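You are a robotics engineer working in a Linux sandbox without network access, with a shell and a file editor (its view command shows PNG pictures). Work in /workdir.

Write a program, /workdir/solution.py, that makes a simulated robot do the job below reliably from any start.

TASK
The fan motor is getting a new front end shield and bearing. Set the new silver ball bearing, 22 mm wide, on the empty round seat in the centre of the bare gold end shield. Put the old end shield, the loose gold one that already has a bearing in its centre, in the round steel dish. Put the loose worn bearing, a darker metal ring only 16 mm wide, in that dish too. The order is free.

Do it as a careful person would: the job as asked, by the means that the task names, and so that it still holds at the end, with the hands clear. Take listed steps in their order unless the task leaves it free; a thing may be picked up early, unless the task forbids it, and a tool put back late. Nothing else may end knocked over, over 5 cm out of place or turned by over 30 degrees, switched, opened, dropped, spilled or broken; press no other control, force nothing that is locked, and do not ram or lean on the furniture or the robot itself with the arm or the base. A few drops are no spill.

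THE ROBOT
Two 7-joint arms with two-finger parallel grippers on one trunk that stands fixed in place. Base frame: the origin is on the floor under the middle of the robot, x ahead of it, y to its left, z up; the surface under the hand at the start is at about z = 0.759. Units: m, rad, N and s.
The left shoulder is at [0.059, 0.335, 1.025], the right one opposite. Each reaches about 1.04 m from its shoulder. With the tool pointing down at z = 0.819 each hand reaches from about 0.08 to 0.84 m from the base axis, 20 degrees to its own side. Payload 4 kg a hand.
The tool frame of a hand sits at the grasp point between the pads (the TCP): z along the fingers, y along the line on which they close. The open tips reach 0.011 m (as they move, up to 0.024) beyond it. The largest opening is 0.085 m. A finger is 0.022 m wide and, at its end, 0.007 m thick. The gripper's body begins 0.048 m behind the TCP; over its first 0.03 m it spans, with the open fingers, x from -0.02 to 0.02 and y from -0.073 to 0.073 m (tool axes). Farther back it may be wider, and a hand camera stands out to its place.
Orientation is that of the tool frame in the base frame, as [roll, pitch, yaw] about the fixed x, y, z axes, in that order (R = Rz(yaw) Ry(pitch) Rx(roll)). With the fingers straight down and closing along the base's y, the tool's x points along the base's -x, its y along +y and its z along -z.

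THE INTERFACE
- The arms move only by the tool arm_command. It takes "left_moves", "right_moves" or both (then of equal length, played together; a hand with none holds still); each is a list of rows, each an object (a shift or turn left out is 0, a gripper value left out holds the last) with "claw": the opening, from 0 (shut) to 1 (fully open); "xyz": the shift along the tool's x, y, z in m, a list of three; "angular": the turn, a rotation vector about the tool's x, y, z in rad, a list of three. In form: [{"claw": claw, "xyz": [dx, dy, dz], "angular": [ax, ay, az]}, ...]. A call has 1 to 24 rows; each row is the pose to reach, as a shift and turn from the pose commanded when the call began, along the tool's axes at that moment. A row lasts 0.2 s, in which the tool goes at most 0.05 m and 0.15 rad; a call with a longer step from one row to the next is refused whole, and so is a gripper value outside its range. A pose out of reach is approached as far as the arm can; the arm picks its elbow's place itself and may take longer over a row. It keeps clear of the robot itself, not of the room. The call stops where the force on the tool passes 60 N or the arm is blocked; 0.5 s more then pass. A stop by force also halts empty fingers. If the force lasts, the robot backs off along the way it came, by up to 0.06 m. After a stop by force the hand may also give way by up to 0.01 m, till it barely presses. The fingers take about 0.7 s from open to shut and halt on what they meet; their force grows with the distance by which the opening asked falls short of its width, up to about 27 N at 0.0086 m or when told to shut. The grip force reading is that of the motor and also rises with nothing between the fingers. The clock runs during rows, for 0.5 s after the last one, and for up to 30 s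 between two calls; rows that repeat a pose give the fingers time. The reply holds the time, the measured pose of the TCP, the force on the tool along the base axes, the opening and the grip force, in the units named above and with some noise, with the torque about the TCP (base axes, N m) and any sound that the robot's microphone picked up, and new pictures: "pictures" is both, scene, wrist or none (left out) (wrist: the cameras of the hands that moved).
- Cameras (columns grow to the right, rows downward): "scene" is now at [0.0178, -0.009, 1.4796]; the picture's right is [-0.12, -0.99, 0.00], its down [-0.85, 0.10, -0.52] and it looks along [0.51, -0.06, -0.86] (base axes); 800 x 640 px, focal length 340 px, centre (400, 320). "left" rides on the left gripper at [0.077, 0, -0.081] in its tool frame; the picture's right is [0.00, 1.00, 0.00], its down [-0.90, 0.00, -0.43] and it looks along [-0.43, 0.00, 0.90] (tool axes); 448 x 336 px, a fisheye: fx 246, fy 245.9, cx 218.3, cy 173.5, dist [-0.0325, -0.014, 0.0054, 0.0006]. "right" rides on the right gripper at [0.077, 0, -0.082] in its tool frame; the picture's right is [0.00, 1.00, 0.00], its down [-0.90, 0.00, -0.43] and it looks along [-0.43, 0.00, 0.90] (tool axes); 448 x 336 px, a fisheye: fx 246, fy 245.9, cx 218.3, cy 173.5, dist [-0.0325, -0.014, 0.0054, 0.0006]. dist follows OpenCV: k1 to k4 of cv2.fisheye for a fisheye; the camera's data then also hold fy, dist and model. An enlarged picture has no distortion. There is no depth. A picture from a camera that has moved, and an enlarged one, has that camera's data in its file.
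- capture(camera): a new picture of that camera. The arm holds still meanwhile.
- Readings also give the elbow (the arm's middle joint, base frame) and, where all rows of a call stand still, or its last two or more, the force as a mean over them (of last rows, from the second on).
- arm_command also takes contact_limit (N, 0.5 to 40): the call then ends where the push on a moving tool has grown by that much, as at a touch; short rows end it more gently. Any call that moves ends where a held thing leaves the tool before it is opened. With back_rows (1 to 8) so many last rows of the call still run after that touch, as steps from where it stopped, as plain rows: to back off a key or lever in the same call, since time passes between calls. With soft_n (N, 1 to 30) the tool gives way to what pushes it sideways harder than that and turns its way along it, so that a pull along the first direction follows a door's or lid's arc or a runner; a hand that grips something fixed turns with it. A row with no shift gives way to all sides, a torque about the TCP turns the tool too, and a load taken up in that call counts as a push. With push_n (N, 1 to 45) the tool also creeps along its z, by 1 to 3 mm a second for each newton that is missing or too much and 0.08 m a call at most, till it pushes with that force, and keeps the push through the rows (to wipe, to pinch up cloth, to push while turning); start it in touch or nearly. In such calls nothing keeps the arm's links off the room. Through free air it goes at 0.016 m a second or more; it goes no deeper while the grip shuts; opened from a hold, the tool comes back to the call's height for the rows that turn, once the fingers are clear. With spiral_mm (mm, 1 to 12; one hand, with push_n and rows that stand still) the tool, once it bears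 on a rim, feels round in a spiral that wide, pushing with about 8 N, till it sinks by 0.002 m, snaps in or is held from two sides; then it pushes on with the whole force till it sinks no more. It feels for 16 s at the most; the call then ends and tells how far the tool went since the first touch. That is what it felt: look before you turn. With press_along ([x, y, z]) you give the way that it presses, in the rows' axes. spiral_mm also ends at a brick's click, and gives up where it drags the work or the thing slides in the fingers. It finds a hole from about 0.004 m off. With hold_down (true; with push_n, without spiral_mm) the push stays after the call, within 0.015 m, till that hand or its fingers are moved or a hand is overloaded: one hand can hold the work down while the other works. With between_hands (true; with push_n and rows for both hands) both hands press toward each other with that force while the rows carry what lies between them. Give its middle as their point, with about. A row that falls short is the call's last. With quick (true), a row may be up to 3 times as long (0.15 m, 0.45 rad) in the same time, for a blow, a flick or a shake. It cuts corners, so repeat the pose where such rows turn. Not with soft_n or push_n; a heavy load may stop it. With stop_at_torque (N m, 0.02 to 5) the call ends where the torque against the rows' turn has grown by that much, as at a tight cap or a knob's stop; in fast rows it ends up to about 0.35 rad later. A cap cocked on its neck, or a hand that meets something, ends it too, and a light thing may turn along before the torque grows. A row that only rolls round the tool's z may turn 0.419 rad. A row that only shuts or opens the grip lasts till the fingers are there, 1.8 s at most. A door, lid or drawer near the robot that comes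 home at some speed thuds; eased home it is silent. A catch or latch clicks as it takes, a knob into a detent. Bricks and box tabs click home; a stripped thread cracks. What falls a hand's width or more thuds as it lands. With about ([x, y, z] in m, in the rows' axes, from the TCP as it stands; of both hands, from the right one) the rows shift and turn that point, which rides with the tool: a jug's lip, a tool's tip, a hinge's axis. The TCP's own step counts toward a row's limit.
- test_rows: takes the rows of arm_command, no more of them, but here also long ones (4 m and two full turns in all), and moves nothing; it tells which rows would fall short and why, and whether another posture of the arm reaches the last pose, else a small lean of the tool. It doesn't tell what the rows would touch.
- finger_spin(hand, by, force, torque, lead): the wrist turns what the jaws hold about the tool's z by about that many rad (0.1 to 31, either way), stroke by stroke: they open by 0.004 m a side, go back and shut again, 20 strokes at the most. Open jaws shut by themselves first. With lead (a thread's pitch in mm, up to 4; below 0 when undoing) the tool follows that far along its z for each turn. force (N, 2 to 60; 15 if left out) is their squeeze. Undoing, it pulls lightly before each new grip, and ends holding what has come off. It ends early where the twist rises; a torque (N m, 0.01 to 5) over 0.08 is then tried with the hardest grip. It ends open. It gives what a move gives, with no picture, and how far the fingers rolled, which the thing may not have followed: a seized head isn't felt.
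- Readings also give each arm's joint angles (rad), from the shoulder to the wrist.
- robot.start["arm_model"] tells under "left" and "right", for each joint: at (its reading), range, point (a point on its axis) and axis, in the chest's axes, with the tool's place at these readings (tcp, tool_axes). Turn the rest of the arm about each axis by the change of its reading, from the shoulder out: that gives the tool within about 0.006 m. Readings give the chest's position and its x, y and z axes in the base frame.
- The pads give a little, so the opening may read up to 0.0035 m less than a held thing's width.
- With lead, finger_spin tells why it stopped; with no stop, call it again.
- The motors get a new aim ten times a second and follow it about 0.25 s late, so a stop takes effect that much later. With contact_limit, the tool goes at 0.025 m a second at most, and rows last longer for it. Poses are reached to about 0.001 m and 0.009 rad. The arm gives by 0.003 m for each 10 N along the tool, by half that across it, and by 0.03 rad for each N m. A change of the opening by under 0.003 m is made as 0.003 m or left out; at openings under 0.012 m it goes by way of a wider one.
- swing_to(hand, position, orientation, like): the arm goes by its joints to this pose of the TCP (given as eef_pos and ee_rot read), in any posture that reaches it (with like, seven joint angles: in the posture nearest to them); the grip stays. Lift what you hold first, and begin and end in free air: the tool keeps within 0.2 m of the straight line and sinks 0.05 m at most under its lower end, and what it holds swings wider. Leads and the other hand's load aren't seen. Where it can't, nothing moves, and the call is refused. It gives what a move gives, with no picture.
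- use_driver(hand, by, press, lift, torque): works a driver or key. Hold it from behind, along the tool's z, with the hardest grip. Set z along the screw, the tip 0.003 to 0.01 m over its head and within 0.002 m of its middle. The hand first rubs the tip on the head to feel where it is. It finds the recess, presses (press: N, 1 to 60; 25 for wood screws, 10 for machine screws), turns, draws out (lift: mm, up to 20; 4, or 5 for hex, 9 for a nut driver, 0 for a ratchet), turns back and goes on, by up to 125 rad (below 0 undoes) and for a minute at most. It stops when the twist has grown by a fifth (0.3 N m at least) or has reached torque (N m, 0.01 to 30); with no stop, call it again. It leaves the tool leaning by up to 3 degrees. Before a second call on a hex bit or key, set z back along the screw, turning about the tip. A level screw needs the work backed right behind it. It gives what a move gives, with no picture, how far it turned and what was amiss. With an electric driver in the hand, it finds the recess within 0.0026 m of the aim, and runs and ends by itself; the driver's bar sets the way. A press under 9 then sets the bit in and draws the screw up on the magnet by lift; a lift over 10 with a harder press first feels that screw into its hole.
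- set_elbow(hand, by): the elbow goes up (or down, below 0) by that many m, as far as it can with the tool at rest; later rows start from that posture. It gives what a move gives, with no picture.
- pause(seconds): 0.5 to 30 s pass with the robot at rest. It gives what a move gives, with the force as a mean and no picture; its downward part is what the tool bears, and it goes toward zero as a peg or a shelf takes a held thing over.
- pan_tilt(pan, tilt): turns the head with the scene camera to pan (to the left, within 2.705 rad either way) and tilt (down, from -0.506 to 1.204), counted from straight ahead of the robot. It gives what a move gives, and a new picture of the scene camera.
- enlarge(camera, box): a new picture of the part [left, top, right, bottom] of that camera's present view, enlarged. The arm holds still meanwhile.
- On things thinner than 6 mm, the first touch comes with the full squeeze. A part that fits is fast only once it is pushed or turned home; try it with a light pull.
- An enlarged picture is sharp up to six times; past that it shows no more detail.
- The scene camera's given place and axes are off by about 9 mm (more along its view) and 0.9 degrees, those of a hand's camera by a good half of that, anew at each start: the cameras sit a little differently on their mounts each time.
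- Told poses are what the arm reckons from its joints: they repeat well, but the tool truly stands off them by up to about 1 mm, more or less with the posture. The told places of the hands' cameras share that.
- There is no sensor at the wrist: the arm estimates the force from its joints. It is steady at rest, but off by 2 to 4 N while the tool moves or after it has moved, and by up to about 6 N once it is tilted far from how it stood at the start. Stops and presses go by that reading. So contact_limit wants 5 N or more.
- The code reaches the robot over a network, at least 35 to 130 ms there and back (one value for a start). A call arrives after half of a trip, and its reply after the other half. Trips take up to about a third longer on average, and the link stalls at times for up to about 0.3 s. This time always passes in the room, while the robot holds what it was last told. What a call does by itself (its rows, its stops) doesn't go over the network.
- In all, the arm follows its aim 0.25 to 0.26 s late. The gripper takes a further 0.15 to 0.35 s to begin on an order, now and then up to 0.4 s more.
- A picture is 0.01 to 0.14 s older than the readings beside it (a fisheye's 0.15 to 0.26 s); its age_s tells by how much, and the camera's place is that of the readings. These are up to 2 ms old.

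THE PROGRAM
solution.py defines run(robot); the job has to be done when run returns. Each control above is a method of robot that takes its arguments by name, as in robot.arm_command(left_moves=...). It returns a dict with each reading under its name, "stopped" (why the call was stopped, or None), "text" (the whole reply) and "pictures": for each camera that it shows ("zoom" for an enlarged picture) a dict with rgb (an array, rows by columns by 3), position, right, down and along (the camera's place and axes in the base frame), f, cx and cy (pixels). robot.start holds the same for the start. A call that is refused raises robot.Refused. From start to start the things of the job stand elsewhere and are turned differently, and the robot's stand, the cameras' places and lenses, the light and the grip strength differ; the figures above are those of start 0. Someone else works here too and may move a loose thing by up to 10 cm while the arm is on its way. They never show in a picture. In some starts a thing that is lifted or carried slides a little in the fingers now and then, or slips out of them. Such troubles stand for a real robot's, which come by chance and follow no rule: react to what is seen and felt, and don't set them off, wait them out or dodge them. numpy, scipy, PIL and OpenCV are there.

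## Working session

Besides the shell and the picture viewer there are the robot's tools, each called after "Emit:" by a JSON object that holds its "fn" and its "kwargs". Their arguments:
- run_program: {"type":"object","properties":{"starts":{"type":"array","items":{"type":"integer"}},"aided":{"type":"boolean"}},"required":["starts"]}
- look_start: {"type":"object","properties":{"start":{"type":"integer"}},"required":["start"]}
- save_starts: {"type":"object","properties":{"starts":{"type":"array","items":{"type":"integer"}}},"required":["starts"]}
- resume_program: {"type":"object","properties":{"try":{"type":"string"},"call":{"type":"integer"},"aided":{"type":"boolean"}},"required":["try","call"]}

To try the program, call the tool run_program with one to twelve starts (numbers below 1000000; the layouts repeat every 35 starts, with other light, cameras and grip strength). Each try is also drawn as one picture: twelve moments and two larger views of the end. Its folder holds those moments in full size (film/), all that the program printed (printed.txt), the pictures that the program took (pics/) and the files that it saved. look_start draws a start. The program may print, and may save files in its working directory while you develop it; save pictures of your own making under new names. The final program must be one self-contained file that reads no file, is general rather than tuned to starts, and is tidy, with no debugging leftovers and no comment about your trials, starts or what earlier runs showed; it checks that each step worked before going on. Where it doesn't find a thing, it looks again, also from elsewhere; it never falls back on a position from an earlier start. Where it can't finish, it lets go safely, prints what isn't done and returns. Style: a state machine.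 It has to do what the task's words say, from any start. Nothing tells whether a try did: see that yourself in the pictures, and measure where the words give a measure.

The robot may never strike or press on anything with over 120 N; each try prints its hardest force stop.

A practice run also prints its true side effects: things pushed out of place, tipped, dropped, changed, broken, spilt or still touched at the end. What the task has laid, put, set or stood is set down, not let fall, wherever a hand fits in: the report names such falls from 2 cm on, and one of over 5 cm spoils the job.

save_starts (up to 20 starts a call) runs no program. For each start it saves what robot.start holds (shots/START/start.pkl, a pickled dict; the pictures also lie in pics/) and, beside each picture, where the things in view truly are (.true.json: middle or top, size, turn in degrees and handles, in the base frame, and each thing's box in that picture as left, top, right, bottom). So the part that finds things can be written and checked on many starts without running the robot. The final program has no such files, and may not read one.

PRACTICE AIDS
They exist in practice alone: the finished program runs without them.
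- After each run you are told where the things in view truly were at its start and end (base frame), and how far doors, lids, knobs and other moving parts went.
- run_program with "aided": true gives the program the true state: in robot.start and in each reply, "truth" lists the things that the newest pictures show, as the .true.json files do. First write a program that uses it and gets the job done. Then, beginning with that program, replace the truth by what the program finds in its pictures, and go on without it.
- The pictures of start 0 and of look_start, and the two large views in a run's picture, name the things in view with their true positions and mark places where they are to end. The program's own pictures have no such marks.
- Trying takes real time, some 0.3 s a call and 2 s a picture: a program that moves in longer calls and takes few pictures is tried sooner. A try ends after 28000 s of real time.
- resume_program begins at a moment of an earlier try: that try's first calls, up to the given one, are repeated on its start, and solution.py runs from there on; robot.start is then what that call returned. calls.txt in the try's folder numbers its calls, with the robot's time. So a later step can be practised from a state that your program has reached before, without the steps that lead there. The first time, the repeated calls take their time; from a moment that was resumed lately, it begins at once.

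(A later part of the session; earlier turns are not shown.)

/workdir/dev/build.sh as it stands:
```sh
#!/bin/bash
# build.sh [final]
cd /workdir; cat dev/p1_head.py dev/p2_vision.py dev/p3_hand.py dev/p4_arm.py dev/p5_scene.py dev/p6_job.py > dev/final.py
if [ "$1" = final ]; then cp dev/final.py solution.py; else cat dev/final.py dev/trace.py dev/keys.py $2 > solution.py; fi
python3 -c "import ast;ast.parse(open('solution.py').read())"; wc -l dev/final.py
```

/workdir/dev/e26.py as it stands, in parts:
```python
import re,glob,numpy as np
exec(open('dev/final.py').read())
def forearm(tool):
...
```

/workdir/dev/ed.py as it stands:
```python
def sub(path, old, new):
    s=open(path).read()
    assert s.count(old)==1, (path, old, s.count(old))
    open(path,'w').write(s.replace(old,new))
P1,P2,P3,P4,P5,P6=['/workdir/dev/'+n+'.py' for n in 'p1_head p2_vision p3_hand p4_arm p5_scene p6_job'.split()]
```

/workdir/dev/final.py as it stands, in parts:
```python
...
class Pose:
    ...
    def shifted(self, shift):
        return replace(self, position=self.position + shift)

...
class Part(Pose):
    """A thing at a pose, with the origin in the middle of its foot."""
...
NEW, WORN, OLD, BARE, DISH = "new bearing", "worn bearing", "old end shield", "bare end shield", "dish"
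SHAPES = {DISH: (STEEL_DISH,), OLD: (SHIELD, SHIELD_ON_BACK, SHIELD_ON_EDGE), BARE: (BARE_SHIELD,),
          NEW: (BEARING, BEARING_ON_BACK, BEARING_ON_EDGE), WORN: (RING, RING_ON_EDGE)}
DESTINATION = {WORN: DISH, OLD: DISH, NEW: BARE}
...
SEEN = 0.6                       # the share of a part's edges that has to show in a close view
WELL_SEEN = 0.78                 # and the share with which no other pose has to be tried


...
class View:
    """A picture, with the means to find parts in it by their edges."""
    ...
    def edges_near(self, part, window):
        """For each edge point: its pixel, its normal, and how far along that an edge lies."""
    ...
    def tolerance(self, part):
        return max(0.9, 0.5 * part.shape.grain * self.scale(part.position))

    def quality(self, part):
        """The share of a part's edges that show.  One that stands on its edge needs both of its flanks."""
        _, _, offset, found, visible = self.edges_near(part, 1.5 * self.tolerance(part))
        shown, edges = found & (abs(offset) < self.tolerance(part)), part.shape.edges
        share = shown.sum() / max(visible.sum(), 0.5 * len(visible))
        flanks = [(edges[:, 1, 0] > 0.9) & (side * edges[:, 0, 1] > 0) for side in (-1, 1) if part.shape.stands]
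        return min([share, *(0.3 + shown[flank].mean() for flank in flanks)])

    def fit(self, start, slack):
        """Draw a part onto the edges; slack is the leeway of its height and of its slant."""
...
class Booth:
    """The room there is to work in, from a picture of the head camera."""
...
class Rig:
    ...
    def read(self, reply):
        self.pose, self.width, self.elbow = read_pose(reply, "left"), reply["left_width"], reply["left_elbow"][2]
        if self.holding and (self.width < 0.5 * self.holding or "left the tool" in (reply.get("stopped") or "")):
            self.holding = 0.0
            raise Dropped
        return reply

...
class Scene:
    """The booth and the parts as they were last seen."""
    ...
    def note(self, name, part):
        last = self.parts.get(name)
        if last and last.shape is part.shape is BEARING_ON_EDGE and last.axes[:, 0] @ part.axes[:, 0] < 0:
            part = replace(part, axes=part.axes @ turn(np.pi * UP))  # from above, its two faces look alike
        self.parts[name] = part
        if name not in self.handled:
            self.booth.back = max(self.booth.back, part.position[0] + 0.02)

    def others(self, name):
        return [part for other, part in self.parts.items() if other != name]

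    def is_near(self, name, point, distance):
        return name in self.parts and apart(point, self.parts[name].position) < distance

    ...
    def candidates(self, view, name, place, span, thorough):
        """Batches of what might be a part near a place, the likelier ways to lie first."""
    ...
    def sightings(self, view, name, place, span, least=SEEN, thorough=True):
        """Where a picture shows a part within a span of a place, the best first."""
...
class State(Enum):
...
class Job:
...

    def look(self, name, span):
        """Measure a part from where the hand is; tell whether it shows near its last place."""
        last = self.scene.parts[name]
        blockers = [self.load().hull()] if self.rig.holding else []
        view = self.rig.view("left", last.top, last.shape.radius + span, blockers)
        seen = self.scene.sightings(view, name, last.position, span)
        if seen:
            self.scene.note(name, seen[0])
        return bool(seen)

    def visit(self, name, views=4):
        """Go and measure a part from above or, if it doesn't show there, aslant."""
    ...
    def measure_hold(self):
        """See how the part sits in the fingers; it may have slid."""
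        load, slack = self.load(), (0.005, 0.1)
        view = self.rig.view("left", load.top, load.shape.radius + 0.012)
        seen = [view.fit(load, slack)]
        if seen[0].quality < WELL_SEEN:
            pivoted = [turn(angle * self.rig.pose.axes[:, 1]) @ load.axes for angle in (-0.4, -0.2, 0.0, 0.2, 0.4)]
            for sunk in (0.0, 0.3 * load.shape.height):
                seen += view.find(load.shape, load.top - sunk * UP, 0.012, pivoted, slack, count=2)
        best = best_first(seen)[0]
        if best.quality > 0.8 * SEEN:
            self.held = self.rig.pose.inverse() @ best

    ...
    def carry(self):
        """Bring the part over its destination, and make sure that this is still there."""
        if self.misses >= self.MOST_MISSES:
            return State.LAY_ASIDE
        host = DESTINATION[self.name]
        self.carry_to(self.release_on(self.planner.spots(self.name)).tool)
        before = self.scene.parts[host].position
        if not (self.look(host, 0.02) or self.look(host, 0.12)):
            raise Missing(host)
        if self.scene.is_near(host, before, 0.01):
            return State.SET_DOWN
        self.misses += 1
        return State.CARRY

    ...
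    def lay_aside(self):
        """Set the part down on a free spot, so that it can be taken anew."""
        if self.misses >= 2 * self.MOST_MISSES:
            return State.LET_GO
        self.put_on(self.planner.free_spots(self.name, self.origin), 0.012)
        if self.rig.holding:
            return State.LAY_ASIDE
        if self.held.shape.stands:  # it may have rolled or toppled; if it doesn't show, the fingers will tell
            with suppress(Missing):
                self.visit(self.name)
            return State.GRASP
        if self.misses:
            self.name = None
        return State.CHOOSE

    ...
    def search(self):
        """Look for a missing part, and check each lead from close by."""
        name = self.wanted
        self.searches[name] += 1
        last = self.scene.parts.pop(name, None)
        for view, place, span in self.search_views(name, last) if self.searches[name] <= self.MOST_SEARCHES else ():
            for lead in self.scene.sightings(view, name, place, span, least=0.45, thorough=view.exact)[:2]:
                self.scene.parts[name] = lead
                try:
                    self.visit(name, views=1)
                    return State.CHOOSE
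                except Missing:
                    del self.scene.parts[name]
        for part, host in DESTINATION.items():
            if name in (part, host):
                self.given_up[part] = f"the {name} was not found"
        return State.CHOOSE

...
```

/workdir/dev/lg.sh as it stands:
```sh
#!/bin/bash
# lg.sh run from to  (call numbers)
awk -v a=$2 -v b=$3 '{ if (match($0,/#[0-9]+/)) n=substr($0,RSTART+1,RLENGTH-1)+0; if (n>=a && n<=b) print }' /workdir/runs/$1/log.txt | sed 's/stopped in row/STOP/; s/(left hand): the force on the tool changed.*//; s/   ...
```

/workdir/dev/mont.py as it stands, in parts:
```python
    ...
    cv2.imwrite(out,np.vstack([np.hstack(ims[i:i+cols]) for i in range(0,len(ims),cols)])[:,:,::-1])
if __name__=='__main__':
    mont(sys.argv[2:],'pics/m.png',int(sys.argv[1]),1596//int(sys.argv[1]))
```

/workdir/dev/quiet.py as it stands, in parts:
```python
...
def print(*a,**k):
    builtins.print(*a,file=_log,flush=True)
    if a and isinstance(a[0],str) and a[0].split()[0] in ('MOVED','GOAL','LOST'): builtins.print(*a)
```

Emit:
{"fn": "run_program", "kwargs": {"starts": [0,1,2,3,4,6], "aided": true}}

```text
start 0: the program ran to its end; ended at 342 s after 220 calls; force stops 0; side effects: none; picture: runs/030_start0/film.png
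truly, at the start (base frame, m): worn bearing middle [0.727, 0.192, 0.763], turned -90.0 degrees; steel parts dish middle [0.615, -0.12, 0.781], turned -90.0 degrees; front end shield middle [0.74, 0.101, 0.772], turned -38.0 degrees; dish top [0.615, -0.12, 0.774], turned -90.0 degrees; new ball bearing middle [0.572, 0.2, 0.763], turned -58.0 degrees; bearing seat top [0.582, 0.099, 0.767], turned -152.0 degrees; bare end shield middle [0.582, 0.099, 0.772], turned -152.0 degrees; left front guard clip middle [0.748, 0.292, 0.838], turned to 90.0 degrees (shut 0.0, open 90.0); motor cover middle [0.814, 0.236, 0.865], turned -3.0 degrees; plain yoke clamp middle [0.668, -0.021, 0.763], turned 22.0 degrees; motor cowl middle [0.851, 0.205, 0.815], turned -95.0 degrees; right front guard clip middle [0.854, 0.122, 0.815], turned to 90.0 degrees (shut 0.0, open 90.0)
truly, at the end (base frame, m): worn bearing middle [0.645, -0.145, 0.777], turned -113.0 degrees; steel parts dish middle [0.615, -0.12, 0.781], turned -90.0 degrees; front end shield middle [0.613, -0.118, 0.789], turned -39.0 degrees; dish top [0.615, -0.12, 0.774], turned -90.0 degrees; new ball bearing middle [0.581, 0.099, 0.771], turned -68.0 degrees; bearing seat top [0.581, 0.099, 0.767], turned -152.0 degrees; meter switch middle [0.616, -0.51, 0.782], turned to 0.0 degrees (shut 0.0, open 90.0); left front guard clip middle [0.748, 0.292, 0.838], turned to 90.0 degrees (shut 0.0, open 90.0)
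truly, parts that move: left front guard clip turns from 0 (shut) to 90 (open) degrees: 90 at the start, 90 to 90 on the way, 90 at the end; right front guard clip turns from 0 (shut) to 90 (open) degrees: 90 at the start, 90 to 90 on the way, 90 at the end; meter switch turns from 0 (shut) to 90 (open) degrees: 0 at the start, 0 to 0 on the way, 0 at the end; rotor shaft turns from 0 (shut) to 360 (open) degrees: 0 at the start, 0 to 0 on the way, 0 at the end; left back guard clip turns from 0 (shut) to 90 (open) degrees: 15 at the start, 15 to 15 on the way, 15 at the end
cal:Non [mv grasp wor 0.10] gra:wor Missing(inspect#47) sea:wor gra:wor gra:old [mv carry dis 0.09] Missing(inspect#134) sea:wor [mv grasp new 0.06] gra:new Missing(inspect#171) sea:new gra:new t342 seat off 0.0

start 1: the program ran to its end; ended at 394 s after 232 calls; force stops 0; side effects: none; picture: runs/030_start1/film.png
truly, at the start (base frame, m): steel parts dish middle [0.715, -0.17, 0.781], turned -90.0 degrees; front end shield middle [0.84, 0.051, 0.772], turned -38.0 degrees; dish top [0.715, -0.17, 0.774], turned -90.0 degrees; new ball bearing middle [0.726, 0.116, 0.763], turned -118.0 degrees; bearing seat top [0.695, 0.03, 0.767], turned -90.0 degrees; bare end shield middle [0.695, 0.03, 0.772], turned -90.0 degrees; left front guard clip middle [0.848, 0.242, 0.838], turned to 90.0 degrees (shut 0.0, open 90.0); plain yoke clamp middle [0.768, -0.071, 0.763], turned 22.0 degrees
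truly, at the end (base frame, m): worn bearing middle [0.691, -0.185, 0.777], turned -115.0 degrees; steel parts dish middle [0.715, -0.17, 0.781], turned -90.0 degrees; front end shield middle [0.722, -0.151, 0.786], turned -54.0 degrees; dish top [0.715, -0.17, 0.774], turned -90.0 degrees; new ball bearing middle [0.695, 0.03, 0.771], turned -128.0 degrees; bearing seat top [0.695, 0.03, 0.767], turned -90.0 degrees
truly, parts that move: left front guard clip turns from 0 (shut) to 90 (open) degrees: 90 at the start, 90 to 90 on the way, 90 at the end; right front guard clip turns from 0 (shut) to 90 (open) degrees: 90 at the start, 90 to 90 on the way, 90 at the end; rotor shaft turns from 0 (shut) to 360 (open) degrees: 0 at the start, 0 to 0 on the way, 0 at the end
[mv calibrate new 0.10] cal:Non Missing(calibrate#13) sea:new cal:Non gra:wor [mv grasp old 0.10] gra:old Missing(inspect#89) sea:old gra:old Dropped(grasp#111) gra:old Missing(carry#132) lay:old gra:old Dropped(carry#151) gra:old gra:new [mv carry bar 0.10] t394 seat off 0.2

start 2: the program ran to its end; ended at 332 s after 218 calls; force stops 0; side effects: none; picture: runs/030_start2/film.png
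truly, at the start (base frame, m): steel parts dish middle [0.631, -0.199, 0.781], turned 0.0 degrees; front end shield middle [0.74, 0.051, 0.772], turned -38.0 degrees; dish top [0.631, -0.199, 0.774], turned 0.0 degrees; new ball bearing middle [0.575, 0.141, 0.763], turned 161.0 degrees; bearing seat top [0.592, 0.048, 0.767], turned 57.0 degrees; bare end shield middle [0.592, 0.048, 0.772], turned 57.0 degrees; left front guard clip middle [0.748, 0.242, 0.838], turned to 90.0 degrees (shut 0.0, open 90.0); motor cover middle [0.814, 0.186, 0.865], turned -3.0 degrees
truly, at the end (base frame, m): worn bearing middle [0.66, -0.226, 0.777], turned -92.0 degrees; steel parts dish middle [0.631, -0.199, 0.781], turned 0.0 degrees; front end shield middle [0.624, -0.192, 0.786], turned -43.0 degrees; dish top [0.631, -0.199, 0.774], turned 0.0 degrees; new ball bearing middle [0.592, 0.048, 0.771], turned 153.0 degrees; bearing seat top [0.592, 0.048, 0.767], turned 57.0 degrees; meter switch middle [0.616, -0.56, 0.782], turned to 0.0 degrees (shut 0.0, open 90.0)
truly, parts that move: left front guard clip turns from 0 (shut) to 90 (open) degrees: 90 at the start, 90 to 90 on the way, 90 at the end; meter switch turns from 0 (shut) to 90 (open) degrees: 0 at the start, 0 to 0 on the way, 0 at the end; right front guard clip turns from 0 (shut) to 90 (open) degrees: 90 at the start, 90 to 90 on the way, 90 at the end; rotor shaft turns from 0 (shut) to 360 (open) degrees: 0 at the start, 0 to 0 on the way, 0 at the end
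cal:Non gra:wor [mv carry dis 0.10] [mv inspect old 0.08] Missing(inspect#72) sea:old gra:old gra:new [mv set_down bar 0.08] Missing(carry#141) lay:new Missing(inspect#170) sea:bar gra:new t332 seat off 0.3

start 3: the program ran to its end; ended at 336 s after 223 calls; force stops 0; side effects: none; picture: runs/030_start3/film.png
truly, at the start (base frame, m): steel parts dish middle [0.664, -0.206, 0.781], turned -79.0 degrees; front end shield middle [0.79, 0.101, 0.772], turned -38.0 degrees; dish top [0.664, -0.206, 0.774], turned -79.0 degrees; new ball bearing middle [0.614, 0.163, 0.763], turned -34.0 degrees; bearing seat top [0.645, 0.08, 0.767], turned -90.0 degrees; bare end shield middle [0.645, 0.08, 0.772], turned -90.0 degrees
truly, at the end (base frame, m): worn bearing middle [0.694, -0.232, 0.777], turned -120.0 degrees; steel parts dish middle [0.664, -0.206, 0.781], turned -79.0 degrees; front end shield middle [0.654, -0.201, 0.786], turned -25.0 degrees; dish top [0.664, -0.206, 0.774], turned -79.0 degrees; new ball bearing middle [0.645, 0.08, 0.771], turned -40.0 degrees; bearing seat top [0.645, 0.08, 0.767], turned -90.0 degrees
truly, parts that move: left front guard clip turns from 0 (shut) to 90 (open) degrees: 90 at the start, 90 to 90 on the way, 90 at the end; right front guard clip turns from 0 (shut) to 90 (open) degrees: 90 at the start, 90 to 90 on the way, 90 at the end; rotor shaft turns from 0 (shut) to 360 (open) degrees: 0 at the start, 0 to 0 on the way, 0 at the end; meter switch turns from 0 (shut) to 90 (open) degrees: 0 at the start, 0 to 0 on the way, 0 at the end
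cal:Non [mv inspect dis 0.10] Missing(inspect#33) sea:dis gra:wor gra:old [mv set_down dis 0.06] gra:worE [mv grasp new 0.10] gra:new Missing(inspect#151) sea:new gra:new Missing(inspect#202) sea:wor t336 seat off 0.0

start 4: the program ran to its end; ended at 263 s after 172 calls; force stops 0; side effects: none; picture: runs/030_start4/film.png
truly, at the start (base frame, m): steel parts dish middle [0.665, -0.12, 0.781], turned -90.0 degrees; front end shield middle [0.79, 0.101, 0.772], turned -38.0 degrees; dish top [0.665, -0.12, 0.774], turned -90.0 degrees; new ball bearing middle [0.679, 0.166, 0.763], turned 144.0 degrees; bearing seat top [0.645, 0.08, 0.767], turned -90.0 degrees; bare end shield middle [0.645, 0.08, 0.772], turned -90.0 degrees
truly, at the end (base frame, m): worn bearing middle [0.693, -0.144, 0.777], turned -141.0 degrees; steel parts dish middle [0.661, -0.121, 0.781], turned -88.0 degrees; front end shield middle [0.653, -0.115, 0.786], turned -37.0 degrees; dish top [0.661, -0.121, 0.774], turned -88.0 degrees; new ball bearing middle [0.645, 0.08, 0.771], turned 137.0 degrees; bearing seat top [0.645, 0.08, 0.767], turned -90.0 degrees
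truly, parts that move: right front guard clip turns from 0 (shut) to 90 (open) degrees: 90 at the start, 90 to 90 on the way, 90 at the end; rotor shaft turns from 0 (shut) to 360 (open) degrees: 0 at the start, 0 to 0 on the way, 0 at the end
cal:Non gra:wor [mv set_down dis 0.09] [mv grasp old 0.04] gra:old gra:old [mv inspect bar 0.10] Missing(inspect#123) sea:bar gra:new t263 seat off 0.1

start 6: the program ran to its end; ended at 247 s after 146 calls; force stops 0; side effects: none; picture: runs/030_start6/film.png
truly, at the start (base frame, m): worn bearing middle [0.777, 0.192, 0.763], turned -90.0 degrees; steel parts dish middle [0.647, -0.163, 0.781], turned 7.0 degrees; front end shield middle [0.79, 0.101, 0.772], turned -38.0 degrees; dish top [0.647, -0.163, 0.774], turned 7.0 degrees; new ball bearing middle [0.612, 0.198, 0.763], turned 132.0 degrees; bearing seat top [0.629, 0.093, 0.767], turned -55.0 degrees; bare end shield middle [0.629, 0.093, 0.772], turned -55.0 degrees; left front guard clip middle [0.798, 0.292, 0.838], turned to 90.0 degrees (shut 0.0, open 90.0); motor cover middle [0.864, 0.236, 0.865], turned -3.0 degrees; plain yoke clamp middle [0.718, -0.021, 0.763], turned 22.0 degrees
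truly, at the end (base frame, m): worn bearing middle [0.678, -0.189, 0.777], turned -131.0 degrees; steel parts dish middle [0.647, -0.163, 0.781], turned 7.0 degrees; front end shield middle [0.646, -0.16, 0.786], turned -40.0 degrees; dish top [0.647, -0.163, 0.774], turned 7.0 degrees; new ball bearing middle [0.628, 0.093, 0.771], turned 122.0 degrees; bearing seat top [0.628, 0.093, 0.767], turned -55.0 degrees
truly, parts that move: left front guard clip turns from 0 (shut) to 90 (open) degrees: 90 at the start, 90 to 90 on the way, 90 at the end; right front guard clip turns from 0 (shut) to 90 (open) degrees: 90 at the start, 90 to 90 on the way, 90 at the end; rotor shaft turns from 0 (shut) to 360 (open) degrees: 0 at the start, 0 to 0 on the way, 0 at the end; meter switch turns from 0 (shut) to 90 (open) degrees: 0 at the start, 0 to 0 on the way, 0 at the end
cal:Non [mv grasp wor 0.03] gra:wor gra:wor gra:old [mv carry dis 0.04] gra:new [mv carry bar 0.04] t246 seat off 0.0
```

```bash
cd /workdir && dev/lg.sh 030_start1 100 160 | grep -v "^ #.*arm [13] " | cut -c1-170; echo ------; dev/lg.sh 030_start3 84 125 | grep -v "^ #.*arm [13] "| cut -c1-170
```

```text
 #102 t184.7 arm 11 [0.8086 0.0624 0.8971] rot [-0.45 -0.35] w 0.0847 f [ 2. 0. -0.] q6 0.89 el [0.41 0.24 1.25] 
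 view v104 left [0.84 0.051 0.784] 0.085
 see old end shield [0.8405 0.0507 0.76 ] q0.96 sl0 err [ 0.5 -0.3 0. ] tilt 0
== GRASP old end shield t186 #104
 grasp plan old end shield w 0.070 cost 12.6 open 0.085 [0.8407 0.0506 0.7898] tilt 30 az -38
 #105 t188.4 arm 7 [0.8268 0.061 0.8596] rot [-0.52 -0.66] w 0.0847 f [ 0. -1. -2.] q6 0.77 el [0.43 0.29 1.22] 
 #106 t191.4 arm 8 8 [0.8273 0.0611 0.8187] rot [-0.52 -0.66] w 0.0847 f [ 2. 0. -1.] q6 0.69 el [0.44 0.28 1.2 ] 
 view v108 left [0.841 0.051 0.784] 0.057
 see old end shield [0.84 0.0509 0.76 ] q0.96 sl0 err [ 0. -0.1 0. ] tilt 0
 #109 t195.8 arm 12 8 [0.8399 0.051 0.7895] rot [-0.52 -0.65] w 0.0847 f [1. 1. 0.] q6 0.72 el [0.45 0.27 1.16] 
 #111 t200.1 arm 5 [0.8398 0.0512 0.8457] rot [-0.52 -0.66] w 0.0 f [ 1. -1. -2.] q6 0.82 el [0.44 0.27 1.19] STOP 5 (left hand): the held thing left the tool; the comman
 !! Dropped ()
== RECOVER old end shield t200 #111
== INSPECT old end shield t201 #112
 #113 t204.3 arm 13 [ 0.6884 -0.1495 0.9245] rot [-0.45 -0.66] w 0.0851 f [-0. -1. -2.] q6 0.94 el [0.36 0.14 1.26] 
 view v115 left [ 0.716 -0.17 0.802] 0.114
 see dish [ 0.7161 -0.1705 0.76 ] q0.99 sl0 err [ 1.1 -0.5 0. ] tilt 0
 #116 t209.2 arm 11 [0.808 0.0629 0.8956] rot [-0.45 -0.35] w 0.0851 f [ 0. -0. -2.] q6 0.88 el [0.4 0.24 1.25] 
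 view v118 left [0.84 0.051 0.784] 0.115
 see old end shield [0.8419 0.0468 0.76 ] q0.95 sl0 err [ 0.9 -0.2 -0. ] tilt 0
== GRASP old end shield t210 #118
 grasp plan old end shield w 0.070 cost 13.1 open 0.085 [0.8412 0.0474 0.7897] tilt 33 az -38
 #119 t215.2 arm 7 [0.825 0.059 0.8597] rot [-0.58 -0.65] w 0.0851 f [ 1. 0. -1.] q6 0.65 el [0.43 0.29 1.23] 
 #120 t217.4 arm 8 8 [0.8246 0.0591 0.8189] rot [-0.58 -0.66] w 0.0851 f [ 2. -1. -1.] q6 0.58 el [0.44 0.29 1.21] 
 view v122 left [0.842 0.047 0.784] 0.057
 see old end shield [0.8415 0.0469 0.76 ] q0.93 sl0 err [ 0.5 -0.1 0. ] tilt 0
 #123 t222.7 arm 12 8 [0.8412 0.0467 0.7896] rot [-0.58 -0.65] w 0.0851 f [ 0. 1. -1.] q6 0.58 el [0.45 0.28 1.18] 
 #127 t229.0 arm 5 [0.8403 0.0486 0.8443] rot [-0.58 -0.66] w 0.0692 f [ 1. -0. -2.] q6 0.69 el [0.44 0.29 1.2 ] 
== CARRY old end shield t229 #127
 release plan old end shield cost 8.2 open 0.080 [ 0.7341 -0.1677 0.8037] tilt 33 az -19
 #128 t233.2 arm 14 [ 0.7348 -0.1687 0.8459] rot [-0.58 -0.34] w 0.0692 f [ 1. 0. -3.] q6 0.72 el [0.35 0.08 1.2 ] 
 view v130 left [ 0.716 -0.17 0.802] 0.094
 see dish
 view v132 left [ 0.716 -0.17 0.802] 0.194
 see dish
 !! Missing ('dish',)
== LAY_ASIDE old end shield t236 #132
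 release plan old end shield cost 14.7 open 0.080 [ 0.5391 -0.1012 0.7897] tilt 33 az -8
 #133 t239.2 arm 12 [ 0.5391 -0.1012 0.8449] rot [-0.58 -0.14] w 0.0692 f [ 1. -0. -2.] q6 0.38 el [0.18 0.06 1.32] 
 #134 t242.0 arm 10 8 [ 0.5389 -0.1013 0.7979] rot [-0.58 -0.13] w 0.0692 f [ 1. 0. -2.] q6 0.28 el [0.19 0.03 1.29] 
 #135 t243.9 arm 11 6 [ 0.5393 -0.1012 0.7888] rot [-0.58 -0.13] w 0.0692 f [2. 1. 1.] q6 0.26 el [0.19 0.02 1.28] STOP 7 
 #137 t247.7 arm 4 [ 0.5392 -0.101 0.826 ] rot [-0.58 -0.13] w 0.0808 f [ 1. 0. -1.] q6 0.34 el [0.18 0.04 1.31] 
== INSPECT old end shield t248 #137
 #138 t250.7 arm 11 [ 0.6887 -0.1492 0.9245] rot [-0.45 -0.65] w 0.0851 f [-0. -2. -1.] q6 0.94 el [0.35 0.14 1.26] 
 view v140 left [ 0.716 -0.17 0.802] 0.114
 see dish [ 0.7163 -0.1705 0.76 ] q0.99 sl0 err [ 1.3 -0.5 0. ] tilt 0
 #141 t254.8 arm 10 [ 0.5152 -0.0781 0.8935] rot [-0.45 -0.74] w 0.0851 f [ 0. -1. -1.] q6 0.43 el [0.25 0.19 1.37] 
 view v143 left [ 0.54 -0.101 0.783] 0.115
 see old end shield [ 0.5407 -0.1018 0.76 ] q0.90 sl0 err [ 0.7 -0.8 1. ] tilt 0
== GRASP old end shield t256 #143
 grasp plan old end shield w 0.070 cost 10.7 open 0.085 [ 0.542 -0.102 0.7897] tilt 26 az -8
 #144 t260.4 arm 10 [ 0.5268 -0.099 0.8594] rot [-0.46 -0.13] w 0.0851 f [ 1. 1. -0.] q6 0.55 el [0.2 0.08 1.33] 
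 #145 t262.6 arm 8 8 [ 0.5274 -0.1004 0.8193] rot [-0.46 -0.13] w 0.0851 f [ 2. -0. -1.] q6 0.47 el [0.21 0.06 1.31] 
 view v147 left [ 0.541 -0.102 0.784] 0.057
 see old end shield [ 0.5404 -0.1018 0.76 ] q0.76 sl0 err [ 0.4 -0.8 1. ] tilt 0
 #148 t271.4 arm 12 8 [ 0.5418 -0.1019 0.7895] rot [-0.46 -0.13] w 0.0851 f [-1. 1. -1.] q6 0.43 el [0.22 0.04 1.29] 
 #150 t274.9 arm 5 [ 0.5416 -0.1019 0.8446] rot [-0.46 -0.13] w 0.0692 f [ 1. -0. -2.] q6 0.54 el [0.21 0.07 1.32] 
== CARRY old end shield t275 #150
 release plan old end shield cost 14.9 open 0.080 [ 0.722 -0.1532 0.8037] tilt 26 az -54
 #151 t276.4 arm 11 [ 0.616 -0.1006 0.8445] rot [-0.46 -0.43] w 0.0359 f [ 0. 1. -0.] q6 0.51 el [0.29 0.12 1.3 ] STOP 5 (left hand): the held thing left the tool; the co
 !! Dropped ()
== RECOVER old end shield t276 #151
== INSPECT old end shield t277 #152
 #153 t279.5 arm 7 [ 0.6887 -0.1496 0.9254] rot [-0.45 -0.66] w 0.0847 f [ 1. -2. -0.] q6 0.94 el [0.35 0.13 1.26] 
 view v155 left [ 0.716 -0.17 0.802] 0.114
 see dish [ 0.7165 -0.1707 0.76 ] q0.99 sl0 err [ 1.5 -0.7 0. ] tilt 0
 #156 t283.6 arm 7 [ 0.5883 -0.0792 0.8953] rot [-0.45 -0.67] w 0.0847 f [ 0. -1. -1.] q6 0.55 el [0.29 0.18 1.34] 
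 view v158 left [ 0.615 -0.1 0.784] 0.115
 see old end shield [ 0.5722 -0.1051 0.76 ] q0.79 sl0 err [ 1.2 -0.1 1. ] tilt 0
== GRASP old end shield t285 #158
 grasp plan old end shield w 0.070 cost 9.7 open 0.085 [ 0.5734 -0.1055 0.7897] tilt 26 az -18
 #159 t288.9 arm 7 [ 0.5593 -0.1014 0.8593] rot [-0.46 -0.3 ] w 0.0851 f [ 2. 0. -0.] q6 0.51 el [0.24 0.1 1.33] 
 #160 t291.2 arm 8 8 [ 0.5589 -0.101 0.8196] rot [-0.46 -0.3 ] w 0.0847 f [-1. 2. -1.] q6 0.42 el [0.25 0.08 1.31] 
 view v162 left [ 0.572 -0.105 0.784] 0.057
 see old end shield [ 0.5718 -0.1051 0.76 ] q0.77 sl0 err [ 0.8 -0.1 1. ] tilt 0
------
 #84 t149.7 arm 8 8 [0.7688 0.1182 0.8171] rot [-0.64 -0.67] w 0.0852 f [ 2. -1. -2.] q6 0.29 el [0.41 0.37 1.25] 
 view v086 left [0.79 0.1 0.784] 0.057
 see old end shield [0.7901 0.1 0.76 ] q0.89 sl0 err [ 0.1 -1. 0. ] tilt 0
 #87 t154.1 arm 13 8 [0.786 0.103 0.7866] rot [-0.64 -0.68] w 0.0852 f [-0. -0. -2.] q6 0.29 el [0.43 0.35 1.22] 
 #89 t158.5 arm 5 [0.7857 0.1031 0.8424] rot [-0.64 -0.68] w 0.0691 f [ 3. 1. -1.] q6 0.39 el [0.41 0.36 1.25] 
== CARRY old end shield t158 #89
 release plan old end shield cost 2.5 open 0.080 [ 0.6513 -0.1959 0.801 ] tilt 37 az -42
 #90 t162.9 arm 19 [ 0.6511 -0.1967 0.8426] rot [-0.64 -0.73] w 0.0691 f [ 2. 2. -2.] q6 0.35 el [0.34 0.12 1.26] 
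 view v092 left [ 0.664 -0.208 0.802] 0.094
 see dish [ 0.6652 -0.2074 0.76 ] q0.94 sl0 err [ 1.2 -1.4 0. ] tilt 0
 MOVED belief dish [-0.002 0.06 0. ]
== SET_DOWN old end shield t164 #92
 view v094 left [ 0.656 -0.2 0.84 ] 0.057
 hold [-11.5 0.7 23.9] q0.77 slant 0.4 err [-0.4 -1.3 0.6] tilt 0
 release plan old end shield cost 4.3 open 0.080 [ 0.6506 -0.1363 0.8001] tilt 37 az -39
 #96 t169.1 arm 7 8 [ 0.6514 -0.1376 0.8289] rot [-0.64 -0.67] w 0.0691 f [ 1. -1. -1.] q6 0.22 el [0.33 0.14 1.28] STOP 6 
 #97 t170.8 arm 2 [ 0.6513 -0.1363 0.8395] rot [-0.64 -0.67] w 0.0691 f [ 0. 0. -1.] q6 0.25 el [0.33 0.14 1.29] 
== CARRY old end shield t171 #97
 release plan old end shield cost 5.6 open 0.080 [ 0.6475 -0.1417 0.8001] tilt 37 az -22
 view v100 left [ 0.663 -0.147 0.802] 0.094
 see dish
 view v102 left [ 0.663 -0.147 0.802] 0.194
 see dish [ 0.6644 -0.2078 0.76 ] q0.86 sl0 err [ 0.4 -1.8 -0. ] tilt 0
== CARRY old end shield t174 #102
 release plan old end shield cost 4.0 open 0.080 [ 0.6575 -0.2081 0.8001] tilt 37 az -25
 view v105 left [ 0.664 -0.208 0.802] 0.094
 see dish [ 0.6649 -0.2071 0.76 ] q0.91 sl0 err [ 0.9 -1.1 0. ] tilt 0
== SET_DOWN old end shield t177 #105
 view v107 left [ 0.661 -0.21 0.839] 0.057
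 hold [-11.9 0.6 24.4] q0.78 slant 1.4 err [-1. -1.4 -0.1] tilt 0
 release plan old end shield cost 3.8 open 0.080 [ 0.6499 -0.2005 0.8008] tilt 36 az -25
 #109 t181.5 arm 7 8 [ 0.6499 -0.2007 0.8081] rot [-0.62 -0.43] w 0.0691 f [ 2. -0. -2.] q6 0.40 el [0.29 0.05 1.23] 
 #113 t186.3 arm 11 6 [ 0.6508 -0.2012 0.8016] rot [-0.62 -0.43] w 0.0691 f [ 2. 1. -1.] q6 0.38 el [0.29 0.05 1.23] STOP 9 
 #115 t189.3 arm 4 [ 0.6501 -0.2003 0.842 ] rot [-0.62 -0.44] w 0.0804 f [ 2. -0. 0.] q6 0.46 el [0.28 0.06 1.25] 
== INSPECT old end shield t189 #115
 #116 t191.4 arm 8 [ 0.6386 -0.1832 0.9236] rot [-0.46 -0.73] w 0.0852 f [ 1. 0. -1.] q6 0.86 el [0.32 0.12 1.28] 
 view v118 left [ 0.665 -0.207 0.802] 0.114
 see dish [ 0.6645 -0.2077 0.76 ] q0.96 sl0 err [ 0.5 -1.7 0. ] tilt 0
 view v120 left [ 0.655 -0.204 0.799] 0.07
 see old end shield [ 0.654 -0.2021 0.774 ] q0.82 sl0 err [-0. -1.1 0. ] tilt 0
== INSPECT worn bearing t194 #120
 view v123 left [ 0.664 -0.208 0.802] 0.114
 see dish [ 0.6643 -0.2078 0.76 ] q0.97 sl0 err [ 0.3 -1.8 0. ] tilt 0
 view v125 left [ 0.692 -0.174 0.78 ] 0.033
 see worn bearing [ 0.72 -0.1612 0.76 ] q0.62E sl0 err [ 26. 70.8 -14. ] tilt 0
== GRASP worn bearing t198 #125
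 grasp plan NONE
== INSPECT new bearing t198 #125
```

```bash
cd /workdir && cat dev/e21.py | head -40; python3 dev/e21.py 030_start1 130 132; cat > dev/e30.py <<'E'
import pickle,sys,glob,numpy as np,re
exec(open('dev/final.py').read())
def load(f):
    d=pickle.load(open(f,'rb'))
    v=View(d['pic'],Pose(np.zeros(3)),exact=d['exact']); v.camera=Pose(*d['camera']); v.clear=d['clear'].astype(np.float32)
    s=Scene(); s.handled=d['handled']; s.booth=Booth.__new__(Booth); s.booth.back=d['back']; s.booth.left,s.booth.right=d['lr']
    s.parts={k:Part(p,a,SHAPES[k][i],q) for k,(p,a,i,q) in d['parts'].items()}
    return d,v,s
if __name__=='__main__':
    d,v,s=load(sys.argv[1])
    p=s.parts[DISH]
    uv,n,off,found,vis=v.edges_near(p,1.5*v.tolerance(p))
    print('visible',vis.mean(),'found',found.sum(),'of',vis.sum(),'q',v.quality(p), v.fit(p,(1e-5,1e-4)).quality)
    for b in s.candidates(v,DISH,p.position,0.02,True): print([(np.round(x.position,3),round(x.quality,2)) for x in b])
E
python3 dev/e30.py runs/030_start1/v130.pkl; for r in runs/028_start* runs/029_start*; do awk '/^== CARRY/{c=1;next} /^==/{c=0} c&&/see (dish|bare)/{print}' $r/log.txt | sed 's/.*see \(....\).*q\([0-9.]*\).*/\1 \2/' | tr '\n' ' '; echo; done
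```

```text
exec(open('/workdir/dev/ev.py').read())
run=sys.argv[1]
fs=sorted(glob.glob('runs/%s/v*.pkl'%run))
ims=[load(f)['pic']['rgb'] for f in fs if int(f[-7:-4]) in map(int,sys.argv[2:])]
grid(ims,min(3,len(ims)),520)
visible 0.5055555555555555 found 55 of 91 q 0.5494505494505495 0.5888888888888889
[(array([ 0.716, -0.171,  0.761]), np.float64(0.62))]
dish 0.86 dish 0.98 bare 0.93 
dish 0.82 dish 0.97 bare 0.82 
dish 0.80 dish 0.93 bare 0.91 
dish 0.67 dish 0.94 bare 0.87 
dish 0.98 dish 0.98 bare 0.86 
dish 0.91 dish 0.69 bare 0.81 
dish 0.95 dish 0.93 bare 0.79 bare 0.77 
dish 0.79 dish 0.93 bare 0.69 
dish 0.97 dish 0.97 bare 0.73 
dish 0.93 dish 0.99 bare 0.82 
dish 0.99 dish 0.97 bare 0.92 
dish 0.74 dish 0.98 bare 0.71 
dish 0.91 dish 0.93 bare 0.73 
dish 0.82 dish 0.98 bare 0.85 
dish 0.84 dish 0.99 bare 0.79 
dish 0.80 dish 0.67 bare 0.88 
dish 0.84 dish 1.00 bare 0.88 
dish 0.76 dish 0.98 bare 0.90 
dish 0.93 dish 0.99 bare 0.69 
dish 0.86 dish 0.95 bare 0.84 
dish 0.82 dish 0.97 bare 0.77 
dish 0.98 dish 0.97 bare 0.69 
dish 0.74 dish 0.97 bare 0.81 
dish 0.86 dish 0.91 bare 0.82 
```

View /workdir/pics/m.png

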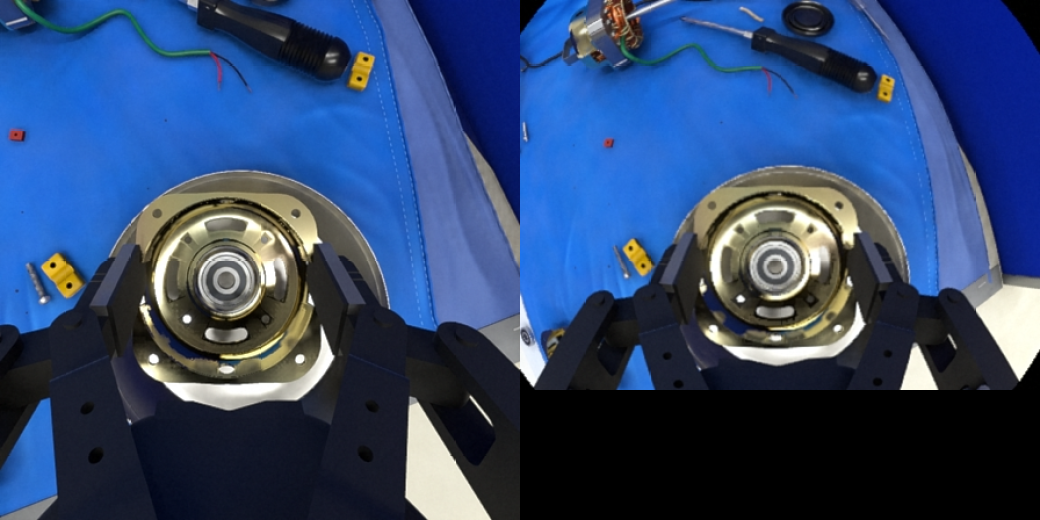

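```bash
cd /workdir && cat > /tmp/ed1.py <<'E'
exec(open('dev/ed.py').read())
sub(P5, '''    def others(self, name):
''', '''    def take_along(self, name, last):
        """What lay in a thing at its last place has moved with it."""
        shift = (self.parts[name].position - last.position) * [1, 1, 0]
        for other, host in DESTINATION.items():
            if host == name and self.is_near(other, last.position, last.shape.bore[0]):
                self.parts[other] = self.parts[other].shifted(shift)

    def others(self, name):
''')
sub(P6, '''    def look(self, name, span):
''', '''    def look(self, name, span, least=SEEN):
''')
sub(P6, '''        seen = self.scene.sightings(view, name, last.position, span)
        if seen:
            self.scene.note(name, seen[0])
''', '''        seen = self.scene.sightings(view, name, last.position, span, least)
        if seen:
            self.scene.note(name, seen[0])
            self.scene.take_along(name, last)
''')
sub(P6, '''        if not (self.look(host, 0.02) or self.look(host, 0.12)):
''', '''        if not (self.look(host, 0.02, HALF_HIDDEN) or self.look(host, 0.12)):
''')
sub(P6, '''        if best.quality > 0.8 * SEEN:
''', '''        if best.quality > HALF_HIDDEN:
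''')
sub(P2, '''WELL_SEEN = 0.78                 # and the share with which no other pose has to be tried
''', '''HALF_HIDDEN = 0.48               # the share that will do behind the fingers or their load
WELL_SEEN = 0.78                 # the share with which no other pose has to be tried
''')
sub(P6, '''                try:
                    self.visit(name, views=1)
                    return State.CHOOSE
                except Missing:
                    del self.scene.parts[name]
''', '''                with suppress(Missing):
                    self.visit(name, views=1)
                    self.scene.take_along(name, last or self.scene.parts[name])
                    return State.CHOOSE
                del self.scene.parts[name]
''')
E
python3 /tmp/ed1.py && cat > /tmp/moves.txt <<'E'
E
python3 - <<'E'
import re
s=open('/workdir/dev/mv.py').read()
s=s.replace("    6: [","    7: [('inspect', OLD, DISH, 0.09), ('grasp', NEW, NEW, 0.025)],\n    8: [('grasp', WORN, WORN, 0.06), ('carry', OLD, DISH, 0.10), ('carry', NEW, BARE, 0.06)],\n    6: [")
open('/workdir/dev/mv.py','w').write(s)
E
dev/build.sh dev dev/mv.py
```

```text
1482 dev/final.py
```

Emit:
{"fn": "run_program", "kwargs": {"starts": [0,3,7,8], "aided": true}}

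```text
start 0: the program ran to its end; ended at 325 s after 203 calls; force stops 0; side effects: none; picture: runs/031_start0/film.png
truly, at the start (base frame, m): worn bearing middle [0.727, 0.192, 0.763], turned -90.0 degrees; steel parts dish middle [0.615, -0.12, 0.781], turned -90.0 degrees; front end shield middle [0.74, 0.101, 0.772], turned -38.0 degrees; dish top [0.615, -0.12, 0.774], turned -90.0 degrees; new ball bearing middle [0.572, 0.2, 0.763], turned -58.0 degrees; bearing seat top [0.582, 0.099, 0.767], turned -152.0 degrees; bare end shield middle [0.582, 0.099, 0.772], turned -152.0 degrees; left front guard clip middle [0.748, 0.292, 0.838], turned to 90.0 degrees (shut 0.0, open 90.0); motor cover middle [0.814, 0.236, 0.865], turned -3.0 degrees; plain yoke clamp middle [0.668, -0.021, 0.763], turned 22.0 degrees; motor cowl middle [0.851, 0.205, 0.815], turned -95.0 degrees; right front guard clip middle [0.854, 0.122, 0.815], turned to 90.0 degrees (shut 0.0, open 90.0)
truly, at the end (base frame, m): worn bearing middle [0.645, -0.144, 0.777], turned -131.0 degrees; steel parts dish middle [0.615, -0.12, 0.781], turned -90.0 degrees; front end shield middle [0.608, -0.113, 0.786], turned -39.0 degrees; dish top [0.615, -0.12, 0.774], turned -90.0 degrees; new ball bearing middle [0.582, 0.099, 0.771], turned -68.0 degrees; bearing seat top [0.582, 0.099, 0.767], turned -152.0 degrees; meter switch middle [0.616, -0.51, 0.782], turned to 0.0 degrees (shut 0.0, open 90.0); left front guard clip middle [0.748, 0.292, 0.838], turned to 90.0 degrees (shut 0.0, open 90.0)
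truly, parts that move: left front guard clip turns from 0 (shut) to 90 (open) degrees: 90 at the start, 90 to 90 on the way, 90 at the end; right front guard clip turns from 0 (shut) to 90 (open) degrees: 90 at the start, 90 to 90 on the way, 90 at the end; meter switch turns from 0 (shut) to 90 (open) degrees: 0 at the start, 0 to 0 on the way, 0 at the end; rotor shaft turns from 0 (shut) to 360 (open) degrees: 0 at the start, 0 to 0 on the way, 0 at the end; left back guard clip turns from 0 (shut) to 90 (open) degrees: 15 at the start, 15 to 15 on the way, 15 at the end
cal:Non [mv grasp wor 0.10] gra:wor Missing(inspect#47) sea:wor gra:wor gra:old [mv carry dis 0.09] [mv grasp new 0.06] gra:new Missing(inspect#153) sea:new gra:new t325 seat off 0.2

start 3: the program ran to its end; ended at 286 s after 192 calls; force stops 0; side effects: none; picture: runs/031_start3/film.png
truly, at the start (base frame, m): steel parts dish middle [0.664, -0.206, 0.781], turned -79.0 degrees; front end shield middle [0.79, 0.101, 0.772], turned -38.0 degrees; dish top [0.664, -0.206, 0.774], turned -79.0 degrees; new ball bearing middle [0.614, 0.163, 0.763], turned -34.0 degrees; bearing seat top [0.645, 0.08, 0.767], turned -90.0 degrees; bare end shield middle [0.645, 0.08, 0.772], turned -90.0 degrees
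truly, at the end (base frame, m): worn bearing middle [0.694, -0.231, 0.777], turned -119.0 degrees; steel parts dish middle [0.664, -0.206, 0.781], turned -79.0 degrees; front end shield middle [0.657, -0.198, 0.786], turned -42.0 degrees; dish top [0.664, -0.206, 0.774], turned -79.0 degrees; new ball bearing middle [0.645, 0.08, 0.771], turned -41.0 degrees; bearing seat top [0.645, 0.08, 0.767], turned -90.0 degrees
truly, parts that move: left front guard clip turns from 0 (shut) to 90 (open) degrees: 90 at the start, 90 to 90 on the way, 90 at the end; right front guard clip turns from 0 (shut) to 90 (open) degrees: 90 at the start, 90 to 90 on the way, 90 at the end; rotor shaft turns from 0 (shut) to 360 (open) degrees: 0 at the start, 0 to 0 on the way, 0 at the end; meter switch turns from 0 (shut) to 90 (open) degrees: 0 at the start, 0 to 0 on the way, 0 at the end
cal:Non [mv inspect dis 0.10] Missing(inspect#33) sea:dis gra:wor gra:old [mv set_down dis 0.06] [mv grasp new 0.10] gra:new Missing(inspect#146) sea:new gra:new t286 seat off 0.1

start 7: the program ran to its end; ended at 260 s after 156 calls; force stops 0; side effects: none; picture: runs/031_start7/film.png
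truly, at the start (base frame, m): worn bearing middle [0.712, 0.208, 0.763], turned -171.0 degrees; steel parts dish middle [0.615, -0.12, 0.781], turned -90.0 degrees; front end shield middle [0.74, 0.101, 0.772], turned -38.0 degrees; dish top [0.615, -0.12, 0.774], turned -90.0 degrees; new ball bearing middle [0.562, 0.184, 0.763], turned -12.0 degrees; bearing seat top [0.572, 0.084, 0.767], turned 30.0 degrees; bare end shield middle [0.572, 0.084, 0.772], turned 30.0 degrees; left front guard clip middle [0.748, 0.292, 0.838], turned to 90.0 degrees (shut 0.0, open 90.0); motor cover middle [0.814, 0.236, 0.865], turned -3.0 degrees; plain yoke clamp middle [0.668, -0.021, 0.763], turned 22.0 degrees; motor cowl middle [0.85, 0.206, 0.815], turned -95.0 degrees; right front guard clip middle [0.854, 0.122, 0.815], turned to 90.0 degrees (shut 0.0, open 90.0)
truly, at the end (base frame, m): worn bearing middle [0.646, -0.144, 0.777], turned 150.0 degrees; steel parts dish middle [0.615, -0.12, 0.781], turned -90.0 degrees; front end shield middle [0.607, -0.112, 0.786], turned -39.0 degrees; dish top [0.615, -0.12, 0.774], turned -90.0 degrees; new ball bearing middle [0.572, 0.084, 0.771], turned -21.0 degrees; bearing seat top [0.572, 0.084, 0.767], turned 30.0 degrees; meter switch middle [0.616, -0.51, 0.782], turned to 0.0 degrees (shut 0.0, open 90.0); left front guard clip middle [0.748, 0.292, 0.838], turned to 90.0 degrees (shut 0.0, open 90.0)
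truly, parts that move: left front guard clip turns from 0 (shut) to 90 (open) degrees: 90 at the start, 90 to 90 on the way, 90 at the end; right front guard clip turns from 0 (shut) to 90 (open) degrees: 90 at the start, 90 to 90 on the way, 90 at the end; meter switch turns from 0 (shut) to 90 (open) degrees: 0 at the start, 0 to 0 on the way, 0 at the end; rotor shaft turns from 0 (shut) to 360 (open) degrees: 0 at the start, 0 to 0 on the way, 0 at the end
cal:Non gra:wor [mv inspect dis 0.09] Missing(inspect#64) sea:dis gra:old [mv grasp new 0.03] gra:new gra:new t260 seat off 0.2

start 8: the program ran to its end; ended at 270 s after 174 calls; force stops 0; side effects: none; picture: runs/031_start8/film.png
truly, at the start (base frame, m): worn bearing middle [0.727, 0.142, 0.763], turned -90.0 degrees; steel parts dish middle [0.615, -0.17, 0.781], turned -90.0 degrees; front end shield middle [0.74, 0.051, 0.772], turned -38.0 degrees; dish top [0.615, -0.17, 0.774], turned -90.0 degrees; new ball bearing middle [0.595, 0.148, 0.763], turned -148.0 degrees; bearing seat top [0.595, 0.03, 0.767], turned -90.0 degrees; plain yoke clamp middle [0.668, -0.071, 0.763], turned 22.0 degrees; bare end shield middle [0.595, 0.03, 0.772], turned -90.0 degrees; left front guard clip middle [0.748, 0.242, 0.838], turned to 90.0 degrees (shut 0.0, open 90.0); steel-bushed yoke clamp middle [0.732, -0.304, 0.763], turned -40.0 degrees; cross-head screwdriver middle [0.805, -0.222, 0.771], turned 43.0 degrees; motor cover middle [0.814, 0.186, 0.865], turned -3.0 degrees; green motor lead middle [0.816, -0.154, 0.768]; base cap middle [0.826, -0.271, 0.764], turned -90.0 degrees; rotor shaft middle [0.875, -0.097, 0.797], turned to 0.0 degrees (shut 0.0, open 360.0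); wound stator middle [0.875, -0.094, 0.797], turned -91.0 degrees
truly, at the end (base frame, m): worn bearing middle [0.645, -0.196, 0.777], turned -151.0 degrees; steel parts dish middle [0.615, -0.17, 0.781], turned -90.0 degrees; front end shield middle [0.607, -0.162, 0.786], turned -42.0 degrees; dish top [0.615, -0.17, 0.774], turned -90.0 degrees; new ball bearing middle [0.594, 0.03, 0.771], turned -159.0 degrees; bearing seat top [0.594, 0.03, 0.767], turned -90.0 degrees; meter switch middle [0.616, -0.56, 0.782], turned to 0.0 degrees (shut 0.0, open 90.0)
truly, parts that move: left front guard clip turns from 0 (shut) to 90 (open) degrees: 90 at the start, 90 to 90 on the way, 90 at the end; rotor shaft turns from 0 (shut) to 360 (open) degrees: 0 at the start, 0 to 0 on the way, 0 at the end; meter switch turns from 0 (shut) to 90 (open) degrees: 0 at the start, 0 to 0 on the way, 0 at the end; right front guard clip turns from 0 (shut) to 90 (open) degrees: 90 at the start, 90 to 90 on the way, 90 at the end
cal:Non [mv grasp wor 0.06] gra:wor Missing(inspect#47) sea:wor gra:wor gra:old [mv carry dis 0.10] gra:new [mv carry bar 0.06] t270 seat off 0.2
```

```bash
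cd /workdir && cat > /tmp/ed2.py <<'E'
exec(open('dev/ed.py').read())
sub(P6, '''                    self.scene.take_along(name, last or self.scene.parts[name])
''', '''                    if last:
                        self.scene.take_along(name, last)
''')
E
python3 /tmp/ed2.py && mkdir -p dev/v6 && cp dev/p?_*.py dev/v6/ && dev/build.sh final && cmp solution.py dev/final.py && grep -nE "open\(|pickle|truth|print\(|import |start [0-9]|TODO|debug|sleep" solution.py; awk 'length>120' solution.py | wc -l
```

```text
1483 dev/final.py
7:from collections import Counter
8:from contextlib import suppress
9:from dataclasses import dataclass, field, replace
10:from enum import Enum, auto
11:from functools import lru_cache
12:from itertools import product
14:import cv2
15:import numpy as np
16:from scipy.optimize import least_squares
17:from scipy.spatial.transform import Rotation
1118:                print(f"Not done: the {name} isn't seen in its place in the {host}: {reason}.")
0
```

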